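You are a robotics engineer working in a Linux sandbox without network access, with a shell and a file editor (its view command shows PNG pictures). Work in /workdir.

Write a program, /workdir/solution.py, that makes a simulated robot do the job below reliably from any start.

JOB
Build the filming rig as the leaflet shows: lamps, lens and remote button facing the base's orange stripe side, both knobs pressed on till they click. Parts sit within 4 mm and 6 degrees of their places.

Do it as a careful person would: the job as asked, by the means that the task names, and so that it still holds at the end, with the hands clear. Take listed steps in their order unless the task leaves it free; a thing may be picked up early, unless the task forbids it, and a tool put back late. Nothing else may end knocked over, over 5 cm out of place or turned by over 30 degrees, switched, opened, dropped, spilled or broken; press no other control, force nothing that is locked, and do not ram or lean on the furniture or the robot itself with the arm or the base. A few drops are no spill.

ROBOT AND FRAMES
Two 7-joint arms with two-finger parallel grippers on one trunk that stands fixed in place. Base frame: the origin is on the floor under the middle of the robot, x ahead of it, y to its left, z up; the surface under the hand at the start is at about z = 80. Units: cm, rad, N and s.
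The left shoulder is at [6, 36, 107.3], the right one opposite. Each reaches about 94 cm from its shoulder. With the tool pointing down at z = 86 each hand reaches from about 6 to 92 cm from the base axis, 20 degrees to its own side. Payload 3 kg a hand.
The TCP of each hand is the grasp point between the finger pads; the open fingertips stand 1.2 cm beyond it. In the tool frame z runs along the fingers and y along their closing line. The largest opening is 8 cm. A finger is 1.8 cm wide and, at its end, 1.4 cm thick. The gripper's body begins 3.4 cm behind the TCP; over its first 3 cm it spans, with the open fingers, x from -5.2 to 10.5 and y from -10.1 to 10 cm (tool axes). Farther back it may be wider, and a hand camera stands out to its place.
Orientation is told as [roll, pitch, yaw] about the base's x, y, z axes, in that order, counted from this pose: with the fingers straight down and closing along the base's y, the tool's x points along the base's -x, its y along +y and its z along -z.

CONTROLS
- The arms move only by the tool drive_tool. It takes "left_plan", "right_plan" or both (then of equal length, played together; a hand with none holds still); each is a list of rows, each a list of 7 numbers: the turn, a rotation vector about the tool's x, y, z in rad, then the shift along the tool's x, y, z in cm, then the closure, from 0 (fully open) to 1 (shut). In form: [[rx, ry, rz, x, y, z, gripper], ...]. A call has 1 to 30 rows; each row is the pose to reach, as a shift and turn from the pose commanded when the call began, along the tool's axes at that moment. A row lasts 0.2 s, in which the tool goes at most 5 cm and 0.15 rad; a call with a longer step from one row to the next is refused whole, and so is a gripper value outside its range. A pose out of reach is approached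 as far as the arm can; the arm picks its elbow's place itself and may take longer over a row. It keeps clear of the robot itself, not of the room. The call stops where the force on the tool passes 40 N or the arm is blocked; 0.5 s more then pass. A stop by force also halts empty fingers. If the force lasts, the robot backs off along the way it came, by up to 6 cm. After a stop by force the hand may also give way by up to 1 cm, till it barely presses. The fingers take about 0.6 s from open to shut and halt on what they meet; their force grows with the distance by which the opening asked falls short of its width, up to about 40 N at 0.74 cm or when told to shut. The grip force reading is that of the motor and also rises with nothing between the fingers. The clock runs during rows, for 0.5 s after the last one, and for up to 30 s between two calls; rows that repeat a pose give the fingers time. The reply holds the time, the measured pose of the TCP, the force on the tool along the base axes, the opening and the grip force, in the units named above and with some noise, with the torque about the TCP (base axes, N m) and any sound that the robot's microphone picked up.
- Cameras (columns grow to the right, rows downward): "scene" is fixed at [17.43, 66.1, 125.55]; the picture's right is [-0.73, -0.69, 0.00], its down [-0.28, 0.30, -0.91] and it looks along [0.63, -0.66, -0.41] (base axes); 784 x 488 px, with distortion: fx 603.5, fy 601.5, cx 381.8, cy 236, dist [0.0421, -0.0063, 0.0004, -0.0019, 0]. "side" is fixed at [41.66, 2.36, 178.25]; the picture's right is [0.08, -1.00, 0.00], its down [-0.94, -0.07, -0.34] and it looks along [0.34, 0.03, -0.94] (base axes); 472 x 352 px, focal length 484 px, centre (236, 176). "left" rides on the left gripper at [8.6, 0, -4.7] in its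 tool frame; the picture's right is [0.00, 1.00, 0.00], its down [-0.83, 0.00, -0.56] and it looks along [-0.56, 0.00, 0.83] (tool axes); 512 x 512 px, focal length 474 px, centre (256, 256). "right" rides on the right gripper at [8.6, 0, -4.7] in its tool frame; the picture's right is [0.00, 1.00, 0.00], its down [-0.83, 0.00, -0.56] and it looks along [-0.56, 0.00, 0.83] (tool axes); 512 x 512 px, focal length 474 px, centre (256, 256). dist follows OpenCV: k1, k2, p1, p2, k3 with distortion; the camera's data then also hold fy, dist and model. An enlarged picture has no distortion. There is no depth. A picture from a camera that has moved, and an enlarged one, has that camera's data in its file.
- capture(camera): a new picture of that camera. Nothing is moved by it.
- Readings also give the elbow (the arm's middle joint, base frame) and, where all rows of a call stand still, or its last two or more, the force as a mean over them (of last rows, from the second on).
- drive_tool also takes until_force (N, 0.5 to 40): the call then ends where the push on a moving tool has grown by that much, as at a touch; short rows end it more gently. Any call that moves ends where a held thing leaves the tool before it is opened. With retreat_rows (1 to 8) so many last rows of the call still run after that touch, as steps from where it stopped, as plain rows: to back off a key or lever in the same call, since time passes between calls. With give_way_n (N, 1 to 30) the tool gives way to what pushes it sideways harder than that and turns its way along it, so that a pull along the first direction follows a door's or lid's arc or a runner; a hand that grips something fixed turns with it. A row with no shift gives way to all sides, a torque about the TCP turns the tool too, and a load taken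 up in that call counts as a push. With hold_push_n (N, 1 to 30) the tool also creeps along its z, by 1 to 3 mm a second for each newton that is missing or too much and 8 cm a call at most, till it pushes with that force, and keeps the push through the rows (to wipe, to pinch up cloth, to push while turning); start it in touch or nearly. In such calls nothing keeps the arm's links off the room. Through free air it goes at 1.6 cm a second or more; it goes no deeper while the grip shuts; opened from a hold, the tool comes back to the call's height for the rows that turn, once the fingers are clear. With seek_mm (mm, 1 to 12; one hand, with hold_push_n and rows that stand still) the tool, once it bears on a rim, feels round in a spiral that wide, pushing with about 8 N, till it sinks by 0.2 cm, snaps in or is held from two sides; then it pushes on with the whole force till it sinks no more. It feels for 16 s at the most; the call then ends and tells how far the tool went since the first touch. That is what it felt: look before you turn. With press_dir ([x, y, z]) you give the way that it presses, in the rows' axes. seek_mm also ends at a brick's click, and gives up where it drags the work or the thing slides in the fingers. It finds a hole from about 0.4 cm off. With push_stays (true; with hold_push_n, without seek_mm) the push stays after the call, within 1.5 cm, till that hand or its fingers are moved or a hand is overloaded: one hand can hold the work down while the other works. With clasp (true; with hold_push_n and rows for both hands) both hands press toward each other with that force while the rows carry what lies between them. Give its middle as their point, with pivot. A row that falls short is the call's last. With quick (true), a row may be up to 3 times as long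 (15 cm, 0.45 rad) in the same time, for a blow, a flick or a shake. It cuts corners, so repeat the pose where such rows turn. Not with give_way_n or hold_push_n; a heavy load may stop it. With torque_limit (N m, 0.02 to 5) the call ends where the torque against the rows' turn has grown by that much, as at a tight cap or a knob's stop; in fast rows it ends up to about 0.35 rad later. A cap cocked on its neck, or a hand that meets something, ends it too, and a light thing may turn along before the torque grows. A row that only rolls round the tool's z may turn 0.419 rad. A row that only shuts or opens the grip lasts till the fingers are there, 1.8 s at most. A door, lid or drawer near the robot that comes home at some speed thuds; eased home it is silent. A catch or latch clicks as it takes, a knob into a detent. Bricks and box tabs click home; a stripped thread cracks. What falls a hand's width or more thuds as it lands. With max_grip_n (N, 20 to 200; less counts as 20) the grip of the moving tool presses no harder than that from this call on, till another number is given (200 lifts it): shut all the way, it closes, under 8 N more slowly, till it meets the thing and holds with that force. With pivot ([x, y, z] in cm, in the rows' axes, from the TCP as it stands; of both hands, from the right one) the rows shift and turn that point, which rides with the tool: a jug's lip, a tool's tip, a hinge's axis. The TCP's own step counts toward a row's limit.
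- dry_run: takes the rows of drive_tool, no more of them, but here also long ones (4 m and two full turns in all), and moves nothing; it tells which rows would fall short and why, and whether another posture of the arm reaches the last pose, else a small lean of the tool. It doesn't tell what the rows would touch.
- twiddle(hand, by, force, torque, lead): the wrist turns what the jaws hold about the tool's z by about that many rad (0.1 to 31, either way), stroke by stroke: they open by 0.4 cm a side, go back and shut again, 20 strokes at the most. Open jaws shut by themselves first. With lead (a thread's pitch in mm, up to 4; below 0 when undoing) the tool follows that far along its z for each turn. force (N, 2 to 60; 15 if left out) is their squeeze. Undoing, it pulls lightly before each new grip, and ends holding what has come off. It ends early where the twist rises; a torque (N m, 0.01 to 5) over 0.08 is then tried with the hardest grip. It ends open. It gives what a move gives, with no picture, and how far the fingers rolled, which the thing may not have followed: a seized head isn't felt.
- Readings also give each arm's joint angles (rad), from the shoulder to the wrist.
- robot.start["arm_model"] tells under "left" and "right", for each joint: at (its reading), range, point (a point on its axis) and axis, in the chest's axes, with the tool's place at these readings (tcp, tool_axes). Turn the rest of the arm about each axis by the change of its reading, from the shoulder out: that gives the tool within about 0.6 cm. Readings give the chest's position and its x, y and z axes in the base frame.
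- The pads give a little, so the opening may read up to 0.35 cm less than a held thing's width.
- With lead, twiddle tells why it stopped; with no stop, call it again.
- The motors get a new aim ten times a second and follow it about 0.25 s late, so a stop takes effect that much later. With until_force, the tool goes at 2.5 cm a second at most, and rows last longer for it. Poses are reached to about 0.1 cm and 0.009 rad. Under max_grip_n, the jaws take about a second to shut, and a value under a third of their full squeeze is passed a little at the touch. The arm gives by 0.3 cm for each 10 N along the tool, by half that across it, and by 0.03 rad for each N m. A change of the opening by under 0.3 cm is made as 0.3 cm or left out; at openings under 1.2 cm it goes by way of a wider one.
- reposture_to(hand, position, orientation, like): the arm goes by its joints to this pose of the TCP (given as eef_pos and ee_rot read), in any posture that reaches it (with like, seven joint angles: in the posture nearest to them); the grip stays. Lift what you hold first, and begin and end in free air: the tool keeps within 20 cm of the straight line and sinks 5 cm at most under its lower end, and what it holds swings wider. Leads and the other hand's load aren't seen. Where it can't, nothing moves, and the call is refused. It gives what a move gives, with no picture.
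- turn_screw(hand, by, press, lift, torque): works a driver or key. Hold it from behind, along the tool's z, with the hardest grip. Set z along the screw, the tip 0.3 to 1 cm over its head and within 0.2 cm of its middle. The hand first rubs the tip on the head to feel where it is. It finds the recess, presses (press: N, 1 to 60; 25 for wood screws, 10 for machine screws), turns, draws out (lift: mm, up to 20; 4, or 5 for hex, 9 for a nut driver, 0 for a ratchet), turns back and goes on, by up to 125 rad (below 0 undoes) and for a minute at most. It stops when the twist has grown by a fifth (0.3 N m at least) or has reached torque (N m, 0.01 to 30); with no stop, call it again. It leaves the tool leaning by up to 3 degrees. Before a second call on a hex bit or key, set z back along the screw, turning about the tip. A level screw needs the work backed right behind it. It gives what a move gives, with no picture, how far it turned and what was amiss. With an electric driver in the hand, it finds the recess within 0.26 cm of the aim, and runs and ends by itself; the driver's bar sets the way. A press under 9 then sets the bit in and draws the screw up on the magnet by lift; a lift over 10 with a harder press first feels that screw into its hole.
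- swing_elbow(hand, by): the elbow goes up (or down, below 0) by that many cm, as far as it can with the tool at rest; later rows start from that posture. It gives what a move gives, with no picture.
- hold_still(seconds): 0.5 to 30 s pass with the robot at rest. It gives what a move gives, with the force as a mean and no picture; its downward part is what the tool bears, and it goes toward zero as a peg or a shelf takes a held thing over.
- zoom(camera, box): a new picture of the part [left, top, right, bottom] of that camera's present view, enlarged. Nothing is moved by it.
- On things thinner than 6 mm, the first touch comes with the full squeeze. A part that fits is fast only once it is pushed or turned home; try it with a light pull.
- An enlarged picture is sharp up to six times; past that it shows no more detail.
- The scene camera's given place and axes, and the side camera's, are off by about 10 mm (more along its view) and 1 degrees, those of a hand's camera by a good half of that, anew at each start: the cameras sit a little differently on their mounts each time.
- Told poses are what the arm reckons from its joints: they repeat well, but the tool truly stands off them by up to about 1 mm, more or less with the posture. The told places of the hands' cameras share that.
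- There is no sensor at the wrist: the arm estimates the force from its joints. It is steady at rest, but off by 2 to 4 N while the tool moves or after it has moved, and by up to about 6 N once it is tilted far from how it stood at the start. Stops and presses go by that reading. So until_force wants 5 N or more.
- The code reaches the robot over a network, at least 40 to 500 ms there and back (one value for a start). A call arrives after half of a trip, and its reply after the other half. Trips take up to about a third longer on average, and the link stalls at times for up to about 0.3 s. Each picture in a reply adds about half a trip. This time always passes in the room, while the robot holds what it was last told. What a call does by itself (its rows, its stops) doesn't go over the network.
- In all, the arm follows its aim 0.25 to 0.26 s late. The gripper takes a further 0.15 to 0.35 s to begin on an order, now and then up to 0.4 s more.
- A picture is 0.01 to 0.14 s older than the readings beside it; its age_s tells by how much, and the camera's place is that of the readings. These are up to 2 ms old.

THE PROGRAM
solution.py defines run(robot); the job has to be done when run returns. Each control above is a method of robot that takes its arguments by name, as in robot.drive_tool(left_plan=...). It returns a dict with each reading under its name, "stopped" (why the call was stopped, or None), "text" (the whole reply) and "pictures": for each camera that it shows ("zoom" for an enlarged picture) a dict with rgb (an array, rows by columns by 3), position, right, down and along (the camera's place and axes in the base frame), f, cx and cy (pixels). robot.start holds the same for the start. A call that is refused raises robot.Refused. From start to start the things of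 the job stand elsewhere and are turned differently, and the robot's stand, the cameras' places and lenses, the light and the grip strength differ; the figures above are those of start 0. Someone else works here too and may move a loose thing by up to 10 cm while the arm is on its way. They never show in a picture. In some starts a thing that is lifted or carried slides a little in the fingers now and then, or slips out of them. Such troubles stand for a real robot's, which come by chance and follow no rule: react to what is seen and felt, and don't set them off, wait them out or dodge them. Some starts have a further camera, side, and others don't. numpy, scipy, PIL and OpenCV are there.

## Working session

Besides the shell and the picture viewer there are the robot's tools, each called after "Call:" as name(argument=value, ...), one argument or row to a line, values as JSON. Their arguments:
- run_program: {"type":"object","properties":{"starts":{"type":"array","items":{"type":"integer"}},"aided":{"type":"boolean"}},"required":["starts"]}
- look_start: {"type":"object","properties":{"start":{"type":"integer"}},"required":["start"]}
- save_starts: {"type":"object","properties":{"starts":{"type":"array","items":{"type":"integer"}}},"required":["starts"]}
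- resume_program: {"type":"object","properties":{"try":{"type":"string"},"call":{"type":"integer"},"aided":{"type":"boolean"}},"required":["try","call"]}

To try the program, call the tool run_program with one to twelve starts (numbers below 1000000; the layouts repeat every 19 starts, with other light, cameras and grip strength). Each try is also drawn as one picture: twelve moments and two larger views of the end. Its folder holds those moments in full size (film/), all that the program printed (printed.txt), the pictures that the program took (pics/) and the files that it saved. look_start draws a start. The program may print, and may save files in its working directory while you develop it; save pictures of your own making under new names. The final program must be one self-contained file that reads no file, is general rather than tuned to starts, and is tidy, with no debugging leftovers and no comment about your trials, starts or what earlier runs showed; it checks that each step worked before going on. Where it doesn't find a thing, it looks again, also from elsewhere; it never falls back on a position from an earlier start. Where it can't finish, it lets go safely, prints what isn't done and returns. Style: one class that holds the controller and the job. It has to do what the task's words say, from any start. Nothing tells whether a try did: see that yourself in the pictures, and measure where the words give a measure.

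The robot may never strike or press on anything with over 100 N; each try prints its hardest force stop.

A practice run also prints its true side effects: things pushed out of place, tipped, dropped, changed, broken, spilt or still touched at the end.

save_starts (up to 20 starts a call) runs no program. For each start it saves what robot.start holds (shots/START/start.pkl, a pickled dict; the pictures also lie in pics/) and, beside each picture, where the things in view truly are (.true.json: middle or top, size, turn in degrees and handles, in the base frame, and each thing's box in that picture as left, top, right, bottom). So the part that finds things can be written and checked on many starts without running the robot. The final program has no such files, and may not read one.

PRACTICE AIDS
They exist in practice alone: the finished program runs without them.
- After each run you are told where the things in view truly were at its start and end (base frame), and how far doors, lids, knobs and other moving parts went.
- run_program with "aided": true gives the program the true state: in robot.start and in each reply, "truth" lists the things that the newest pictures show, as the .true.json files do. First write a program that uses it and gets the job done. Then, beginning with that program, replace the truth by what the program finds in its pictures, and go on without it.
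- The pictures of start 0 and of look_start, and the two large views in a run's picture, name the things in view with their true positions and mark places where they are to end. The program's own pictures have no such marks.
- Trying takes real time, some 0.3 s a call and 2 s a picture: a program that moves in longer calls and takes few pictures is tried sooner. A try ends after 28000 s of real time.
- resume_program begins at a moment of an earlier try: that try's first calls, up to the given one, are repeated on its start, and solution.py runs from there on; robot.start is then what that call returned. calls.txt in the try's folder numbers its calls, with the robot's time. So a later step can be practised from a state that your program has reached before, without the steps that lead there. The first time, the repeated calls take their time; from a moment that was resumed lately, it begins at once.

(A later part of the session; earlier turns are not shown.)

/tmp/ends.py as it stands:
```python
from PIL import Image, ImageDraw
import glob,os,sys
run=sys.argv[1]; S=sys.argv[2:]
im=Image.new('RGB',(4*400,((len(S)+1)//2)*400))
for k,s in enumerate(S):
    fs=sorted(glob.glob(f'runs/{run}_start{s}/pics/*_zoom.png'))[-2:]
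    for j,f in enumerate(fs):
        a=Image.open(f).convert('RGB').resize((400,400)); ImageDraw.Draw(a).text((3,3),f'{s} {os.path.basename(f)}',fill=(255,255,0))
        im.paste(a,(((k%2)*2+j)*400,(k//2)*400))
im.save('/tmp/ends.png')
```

View /tmp/ends.png

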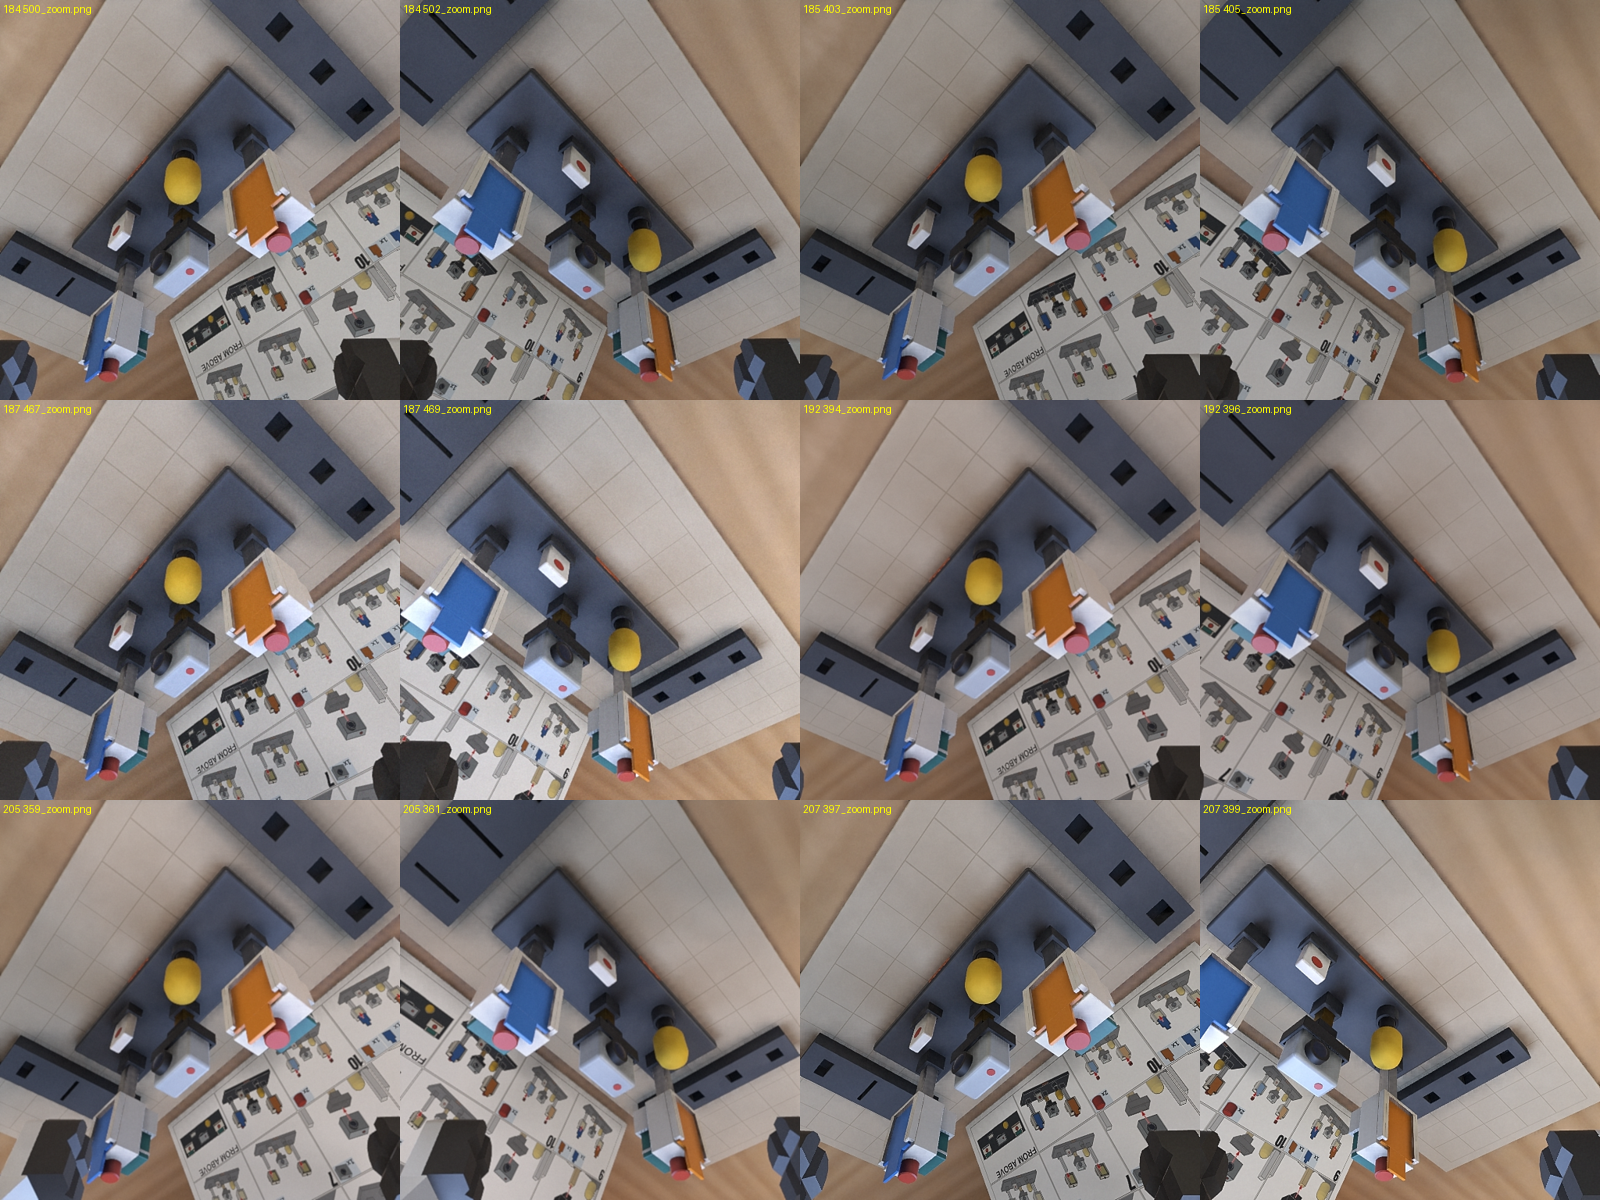

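View /tmp/teal.png

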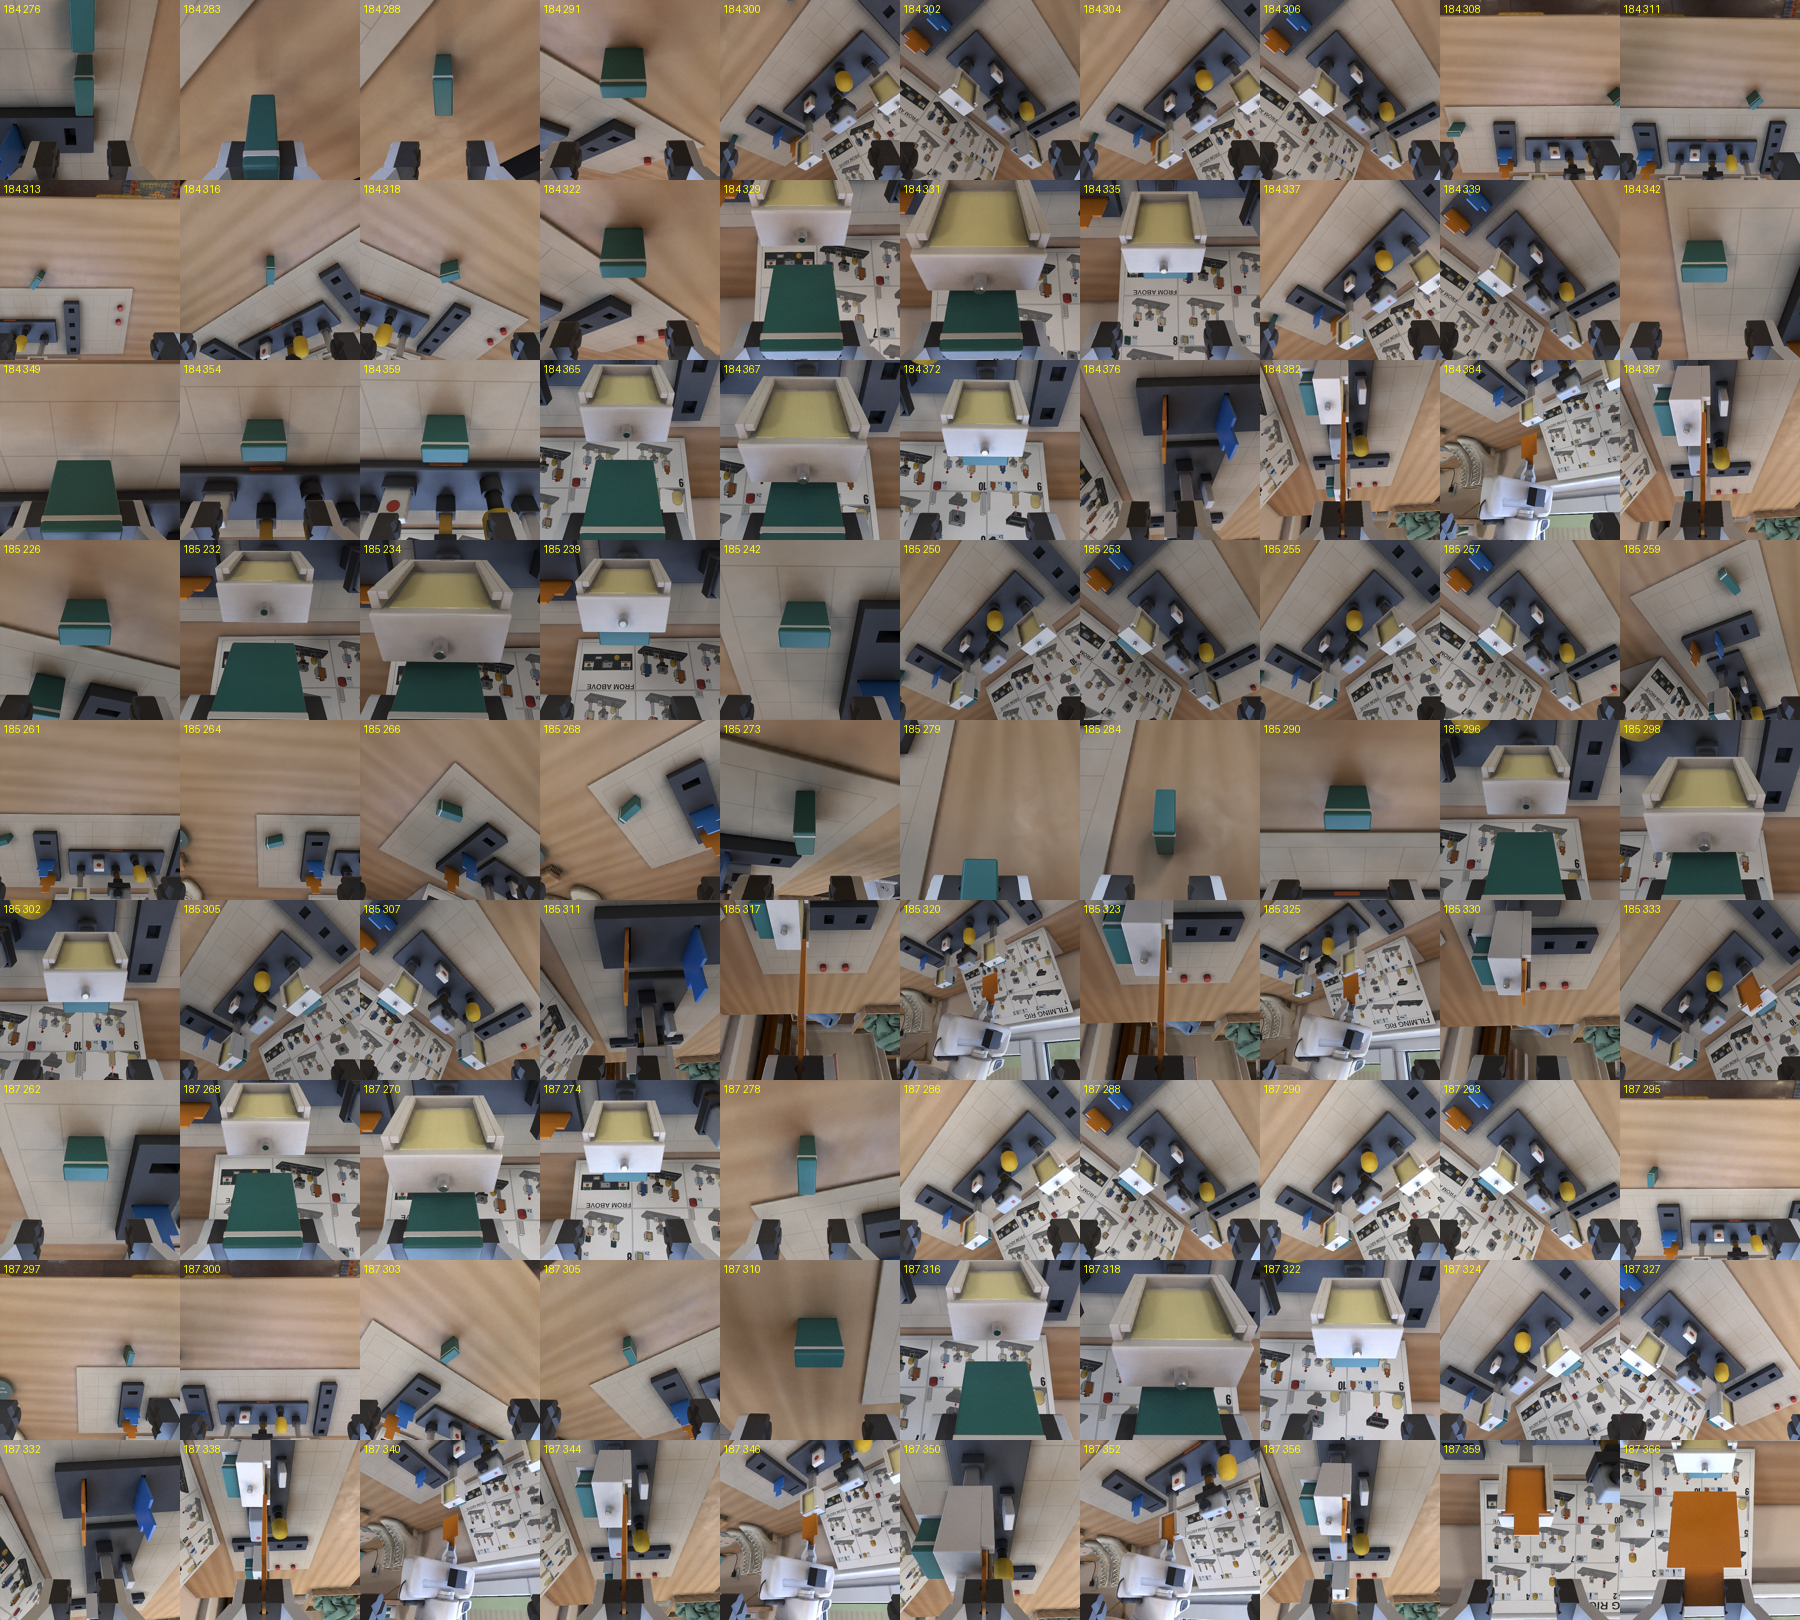

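Call:
run_program(
  starts=[202,199,209,216,227,215],
)

```text
start 202: the program ran to its end; ended at 655 s after 316 calls; force stops 0; side effects: none; picture: runs/031_start202/film.png
truly, at the start (base frame, cm): rig base middle [67.3, -10.0, 82.5], turned -90.0 degrees; long post middle [57.3, 10.5, 86.4], turned -90.0 degrees; long post middle [69.3, 10.5, 86.4], turned -90.0 degrees; short post middle [63.3, 10.5, 84.4], turned -90.0 degrees; lamp head middle [44.5, 3.5, 83.5], turned 126.0 degrees; battery pack middle [56.8, -40.0, 83.1], turned -90.0 degrees; orange filter middle [72.0, -31.5, 84.8], turned -90.0 degrees; lamp head middle [68.0, 19.0, 84.0], turned -90.0 degrees; battery pack middle [46.2, -38.7, 82.6], turned 82.0 degrees; blue filter middle [65.5, -31.5, 84.8], turned -90.0 degrees; camera cradle middle [76.8, 21.0, 82.2], turned -90.0 degrees; pocket camera middle [64.9, -43.0, 82.8], turned -90.0 degrees; stick microphone middle [75.3, 10.5, 84.5], turned -90.0 degrees; microphone windshield middle [73.8, -43.0, 82.6], turned -90.0 degrees; shutter remote middle [58.8, -31.5, 83.5], turned -90.0 degrees; lamp knob middle [57.3, 26.0, 81.2], turned -90.0 degrees
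truly, at the end (base frame, cm): rig base middle [67.3, -10.0, 82.5], turned -90.0 degrees; long post middle [69.1, -21.0, 87.6], turned 180.0 degrees; long post middle [69.1, 1.0, 87.6], turned -90.0 degrees; short post middle [69.1, -10.0, 85.6], turned 180.0 degrees; lamp head middle [69.8, -21.0, 94.4], turned -91.0 degrees; battery pack middle [71.3, 0.9, 93.9], turned -90.0 degrees; orange filter middle [67.7, 0.9, 95.2], turned -90.0 degrees; lamp head middle [69.8, 1.0, 94.4], turned -90.0 degrees; battery pack middle [71.3, -21.0, 93.9], turned 89.0 degrees; blue filter middle [67.6, -21.0, 95.2], turned -91.0 degrees; camera cradle middle [69.1, -10.0, 89.0], turned 90.0 degrees; pocket camera middle [68.7, -10.0, 91.9], turned -90.0 degrees; stick microphone middle [64.7, -4.4, 85.7], turned -87.0 degrees; microphone windshield middle [64.7, -4.4, 88.7], turned -56.0 degrees; shutter remote middle [64.7, -15.6, 84.7], turned -90.0 degrees; lamp knob middle [69.2, -21.0, 97.9], turned -137.0 degrees
The rig is built.

start 199: the program ran to its end; ended at 634 s after 313 calls; force stops 0; side effects: none; picture: runs/031_start199/film.png
truly, at the start (base frame, cm): rig base middle [67.3, -10.0, 82.5], turned -90.0 degrees; long post middle [57.3, 10.5, 86.4], turned -90.0 degrees; long post middle [69.3, 10.5, 86.4], turned -90.0 degrees; short post middle [63.3, 10.5, 84.4], turned -90.0 degrees; lamp head middle [58.0, 19.0, 84.0], turned -90.0 degrees; battery pack middle [43.7, -35.3, 82.6], turned 163.0 degrees; orange filter middle [72.0, -31.5, 84.8], turned -90.0 degrees; lamp head middle [68.0, 19.0, 84.0], turned -90.0 degrees; battery pack middle [56.8, -46.0, 83.1], turned -90.0 degrees; blue filter middle [65.5, -31.5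, 84.8], turned -90.0 degrees; camera cradle middle [76.8, 21.0, 82.2], turned -90.0 degrees; pocket camera middle [64.9, -43.0, 82.8], turned -90.0 degrees; stick microphone middle [75.3, 10.5, 84.5], turned -90.0 degrees; microphone windshield middle [73.8, -43.0, 82.6], turned -90.0 degrees; shutter remote middle [58.8, -31.5, 83.5], turned -90.0 degrees; lamp knob middle [57.3, 26.0, 81.2], turned -90.0 degrees
truly, at the end (base frame, cm): rig base middle [67.3, -10.0, 82.5], turned -90.0 degrees; long post middle [69.1, -21.0, 87.6], turned 180.0 degrees; long post middle [69.1, 1.0, 87.6], turned -90.0 degrees; short post middle [69.1, -10.0, 85.6], turned 180.0 degrees; lamp head middle [69.8, -21.0, 94.4], turned -90.0 degrees; battery pack middle [71.3, 1.0, 93.9], turned 90.0 degrees; orange filter middle [67.6, 1.0, 95.2], turned -90.0 degrees; lamp head middle [69.8, 1.0, 94.4], turned -90.0 degrees; battery pack middle [71.3, -21.0, 93.9], turned -90.0 degrees; blue filter middle [67.7, -21.0, 95.2], turned -90.0 degrees; camera cradle middle [69.1, -10.0, 89.0], turned 90.0 degrees; pocket camera middle [68.7, -10.0, 91.9], turned -90.0 degrees; stick microphone middle [64.7, -4.4, 85.7], turned -139.0 degrees; microphone windshield middle [64.7, -4.4, 88.7], turned -51.0 degrees; shutter remote middle [64.7, -15.6, 84.7], turned -90.0 degrees; lamp knob middle [69.2, -21.0, 97.9], turned -151.0 degrees
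The rig is built.

start 209: the program ran to its end; ended at 776 s after 362 calls; force stops 0; side effects: none; picture: runs/031_start209/film.png
truly, at the start (base frame, cm): rig base middle [77.3, 5.0, 82.5], turned -90.0 degrees; long post middle [67.3, 25.5, 86.4], turned -90.0 degrees; long post middle [79.3, 25.5, 86.4], turned -90.0 degrees; short post middle [73.3, 25.5, 84.4], turned -90.0 degrees; lamp head middle [68.0, 34.0, 84.0], turned -90.0 degrees; battery pack middle [66.8, -25.0, 83.1], turned -90.0 degrees; orange filter middle [82.0, -16.5, 84.8], turned -90.0 degrees; lamp head middle [78.0, 34.0, 84.0], turned -90.0 degrees; battery pack middle [57.2, -18.2, 80.8], turned -93.0 degrees; blue filter middle [75.5, -16.5, 84.8], turned -90.0 degrees; camera cradle middle [86.8, 36.0, 82.2], turned -90.0 degrees; pocket camera middle [74.9, -28.0, 82.8], turned -90.0 degrees; stick microphone middle [85.3, 25.5, 84.5], turned -90.0 degrees; microphone windshield middle [83.8, -28.0, 82.6], turned -90.0 degrees; shutter remote middle [68.8, -16.5, 83.5], turned -90.0 degrees; lamp knob middle [59.5, 36.6, 81.0], turned -54.0 degrees
truly, at the end (base frame, cm): rig base middle [77.3, 5.0, 82.5], turned -90.0 degrees; long post middle [79.1, -6.0, 87.6], turned -90.0 degrees; long post middle [79.1, 16.0, 87.6], turned -90.0 degrees; short post middle [79.1, 5.0, 85.6], turned 180.0 degrees; lamp head middle [79.8, -6.0, 94.4], turned -90.0 degrees; battery pack middle [81.4, -6.1, 93.9], turned -90.0 degrees; orange filter middle [77.7, 15.9, 95.2], turned -90.0 degrees; lamp head middle [79.8, 15.9, 94.4], turned -90.0 degrees; battery pack middle [81.3, 15.9, 93.9], turned 90.0 degrees; blue filter middle [77.6, -6.0, 95.2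], turned -90.0 degrees; camera cradle middle [79.1, 5.0, 89.0], turned -90.0 degrees; pocket camera middle [78.6, 5.1, 91.9], turned -90.0 degrees; stick microphone middle [74.7, 10.6, 85.7], turned -145.0 degrees; microphone windshield middle [74.7, 10.6, 88.7], turned -114.0 degrees; shutter remote middle [74.7, -0.6, 84.7], turned -89.0 degrees; lamp knob middle [79.3, -6.0, 97.9], turned 126.0 degrees
The rig is built.

start 216: the program ran to its end; ended at 929 s after 373 calls; force stops 0; side effects: none; picture: runs/031_start216/film.png
truly, at the start (base frame, cm): rig base middle [67.3, -10.0, 82.5], turned -90.0 degrees; long post middle [57.3, 10.5, 86.4], turned -90.0 degrees; long post middle [69.3, 10.5, 86.4], turned -90.0 degrees; short post middle [63.3, 10.5, 84.4], turned -90.0 degrees; lamp head middle [44.8, 3.7, 83.5], turned 134.0 degrees; battery pack middle [36.6, -32.7, 82.6], turned -55.0 degrees; orange filter middle [72.0, -31.5, 84.8], turned -90.0 degrees; lamp head middle [68.0, 19.0, 84.0], turned -90.0 degrees; battery pack middle [56.8, -46.0, 83.1], turned -90.0 degrees; blue filter middle [65.5, -31.5, 84.8], turned -90.0 degrees; camera cradle middle [76.8, 21.0, 82.2], turned -90.0 degrees; pocket camera middle [64.9, -43.0, 82.8], turned -90.0 degrees; stick microphone middle [75.3, 10.5, 84.5], turned -90.0 degrees; microphone windshield middle [73.8, -43.0, 82.6], turned -90.0 degrees; shutter remote middle [58.8, -31.5, 83.5], turned -90.0 degrees; lamp knob middle [57.3, 26.0, 81.2], turned -90.0 degrees
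truly, at the end (base frame, cm): rig base middle [67.3, -10.0, 82.5], turned -90.0 degrees; long post middle [69.2, -21.1, 87.6], turned 180.0 degrees; long post middle [69.2, 1.0, 87.6], turned -90.0 degrees; short post middle [69.1, -10.0, 85.6], turned 180.0 degrees; lamp head middle [70.1, -21.1, 94.4], turned -90.0 degrees; battery pack middle [71.5, 1.1, 93.8], turned -90.0 degrees; orange filter middle [69.8, -15.5, 96.8], turned -92.0 degrees; lamp head middle [70.0, 1.0, 94.4], turned -90.0 degrees; battery pack middle [71.5, -21.1, 93.8], turned -90.0 degrees; blue filter middle [65.6, -31.5, 84.8], turned -90.0 degrees; camera cradle middle [69.1, -10.0, 89.0], turned 90.0 degrees; pocket camera middle [68.7, -10.0, 91.9], turned -90.0 degrees; stick microphone middle [64.7, -4.4, 85.7], turned -86.0 degrees; microphone windshield middle [64.7, -4.4, 88.7], turned -75.0 degrees; shutter remote middle [64.7, -15.7, 84.7], turned -90.0 degrees; lamp knob middle [57.3, 26.0, 81.2], turned -90.0 degrees
Setback: the orange filter slipped out of the fingers.
Stopped: the orange filter is not to be found.
Not done: orange filter, blue filter, right knob, left knob.

start 227: the program ran to its end; ended at 949 s after 356 calls; force stops 0; side effects: none; picture: runs/031_start227/film.png
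truly, at the start (base frame, cm): rig base middle [67.3, 0.0, 82.5], turned -90.0 degrees; long post middle [57.3, 20.5, 86.4], turned -90.0 degrees; long post middle [69.3, 20.5, 86.4], turned -90.0 degrees; short post middle [63.3, 20.5, 84.4], turned -90.0 degrees; lamp head middle [58.0, 29.0, 84.0], turned -90.0 degrees; battery pack middle [56.8, -30.0, 83.1], turned -90.0 degrees; orange filter middle [72.0, -21.5, 84.8], turned -90.0 degrees; lamp head middle [68.0, 29.0, 84.0], turned -90.0 degrees; battery pack middle [40.6, -21.5, 82.6], turned 16.0 degrees; blue filter middle [65.5, -21.5, 84.8], turned -90.0 degrees; camera cradle middle [76.8, 31.0, 82.2], turned -90.0 degrees; pocket camera middle [64.9, -33.0, 82.8], turned -90.0 degrees; stick microphone middle [75.3, 20.5, 84.5], turned -90.0 degrees; microphone windshield middle [73.8, -33.0, 82.6], turned -90.0 degrees; shutter remote middle [58.8, -21.5, 83.5], turned -90.0 degrees; lamp knob middle [48.6, 36.9, 80.9], turned 82.0 degrees
truly, at the end (base frame, cm): rig base middle [67.3, 0.0, 82.5], turned -90.0 degrees; long post middle [69.1, -11.0, 87.6], turned 180.0 degrees; long post middle [69.1, 11.0, 87.6], turned -90.0 degrees; short post middle [69.1, 0.0, 85.6], turned 180.0 degrees; lamp head middle [69.8, -11.0, 94.4], turned -90.0 degrees; battery pack middle [71.4, -11.1, 93.9], turned -90.0 degrees; orange filter middle [67.6, 10.9, 95.2], turned -90.0 degrees; lamp head middle [69.8, 11.0, 94.4], turned -90.0 degrees; battery pack middle [71.3, 11.0, 93.9], turned -90.0 degrees; blue filter middle [67.6, -11.0, 95.2], turned -90.0 degrees; camera cradle middle [69.1, 0.0, 89.0], turned -91.0 degrees; pocket camera middle [68.7, 0.0, 91.9], turned -91.0 degrees; stick microphone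 middle [64.7, 5.6, 85.7], turned -80.0 degrees; microphone windshield middle [64.7, 5.7, 88.7], turned -69.0 degrees; shutter remote middle [64.7, -5.6, 84.7], turned -90.0 degrees; lamp knob middle [69.2, 11.0, 97.9], turned 87.0 degrees
The rig is built.

start 215: the program ran to its end; ended at 734 s after 313 calls; force stops 0; side effects: none; picture: runs/031_start215/film.png
truly, at the start (base frame, cm): rig base middle [67.3, -15.0, 82.5], turned -90.0 degrees; long post middle [57.3, 5.5, 86.4], turned -90.0 degrees; long post middle [69.3, 5.5, 86.4], turned -90.0 degrees; short post middle [63.3, 5.5, 84.4], turned -90.0 degrees; lamp head middle [58.0, 14.0, 84.0], turned -90.0 degrees; battery pack middle [45.3, -41.1, 82.6], turned 26.0 degrees; orange filter middle [72.0, -36.5, 84.8], turned -90.0 degrees; lamp head middle [68.0, 14.0, 84.0], turned -90.0 degrees; battery pack middle [56.8, -51.0, 83.1], turned -90.0 degrees; blue filter middle [65.5, -36.5, 84.8], turned -90.0 degrees; camera cradle middle [76.8, 16.0, 82.2], turned -90.0 degrees; pocket camera middle [64.9, -48.0, 82.8], turned -90.0 degrees; stick microphone middle [75.3, 5.5, 84.5], turned -90.0 degrees; microphone windshield middle [73.8, -48.0, 82.6], turned -90.0 degrees; shutter remote middle [58.8, -36.5, 83.5], turned -90.0 degrees; lamp knob middle [57.3, 21.0, 81.2], turned -90.0 degrees
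truly, at the end (base frame, cm): rig base middle [67.3, -15.0, 82.5], turned -90.0 degrees; long post middle [69.1, -26.0, 87.6], turned 180.0 degrees; long post middle [69.1, -4.0, 87.6], turned -90.0 degrees; short post middle [69.1, -15.0, 85.6], turned 180.0 degrees; lamp head middle [69.8, -26.0, 94.4], turned -90.0 degrees; battery pack middle [71.3, -4.1, 93.9], turned 90.0 degrees; orange filter middle [67.7, -4.1, 95.2], turned -90.0 degrees; lamp head middle [69.8, -4.0, 94.4], turned -90.0 degrees; battery pack middle [71.4, -26.0, 93.9], turned -90.0 degrees; blue filter middle [67.7, -26.0, 95.2], turned -90.0 degrees; camera cradle middle [69.1, -15.0, 89.0], turned 90.0 degrees; pocket camera middle [68.8, -15.0, 91.9], turned -90.0 degrees; stick microphone middle [64.7, -9.4, 85.7], turned -143.0 degrees; microphone windshield middle [64.7, -9.4, 88.7], turned -45.0 degrees; shutter remote middle [64.7, -20.6, 84.7], turned -90.0 degrees; lamp knob middle [69.3, -26.0, 97.9], turned -147.0 degrees
The rig is built.
```

```bash
cd /workdir; md5sum solution.py; ls runs | tail -20; python3 /tmp/ends.py 031 202 199 209 216 227 215; cat runs/031_start216/printed.txt
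```

```text
7ccee6d124c640602e5fee7a59d2cc96  solution.py
028_start18
028_start4
029_start190
029_start191
029_start194
029_start197
029_start201
029_start208
030_start184
030_start185
030_start187
030_start192
030_start205
030_start207
031_start199
031_start202
031_start209
031_start215
031_start216
031_start227
Setback: the orange filter slipped out of the fingers.
Stopped: the orange filter is not to be found.
Not done: orange filter, blue filter, right knob, left knob.
```

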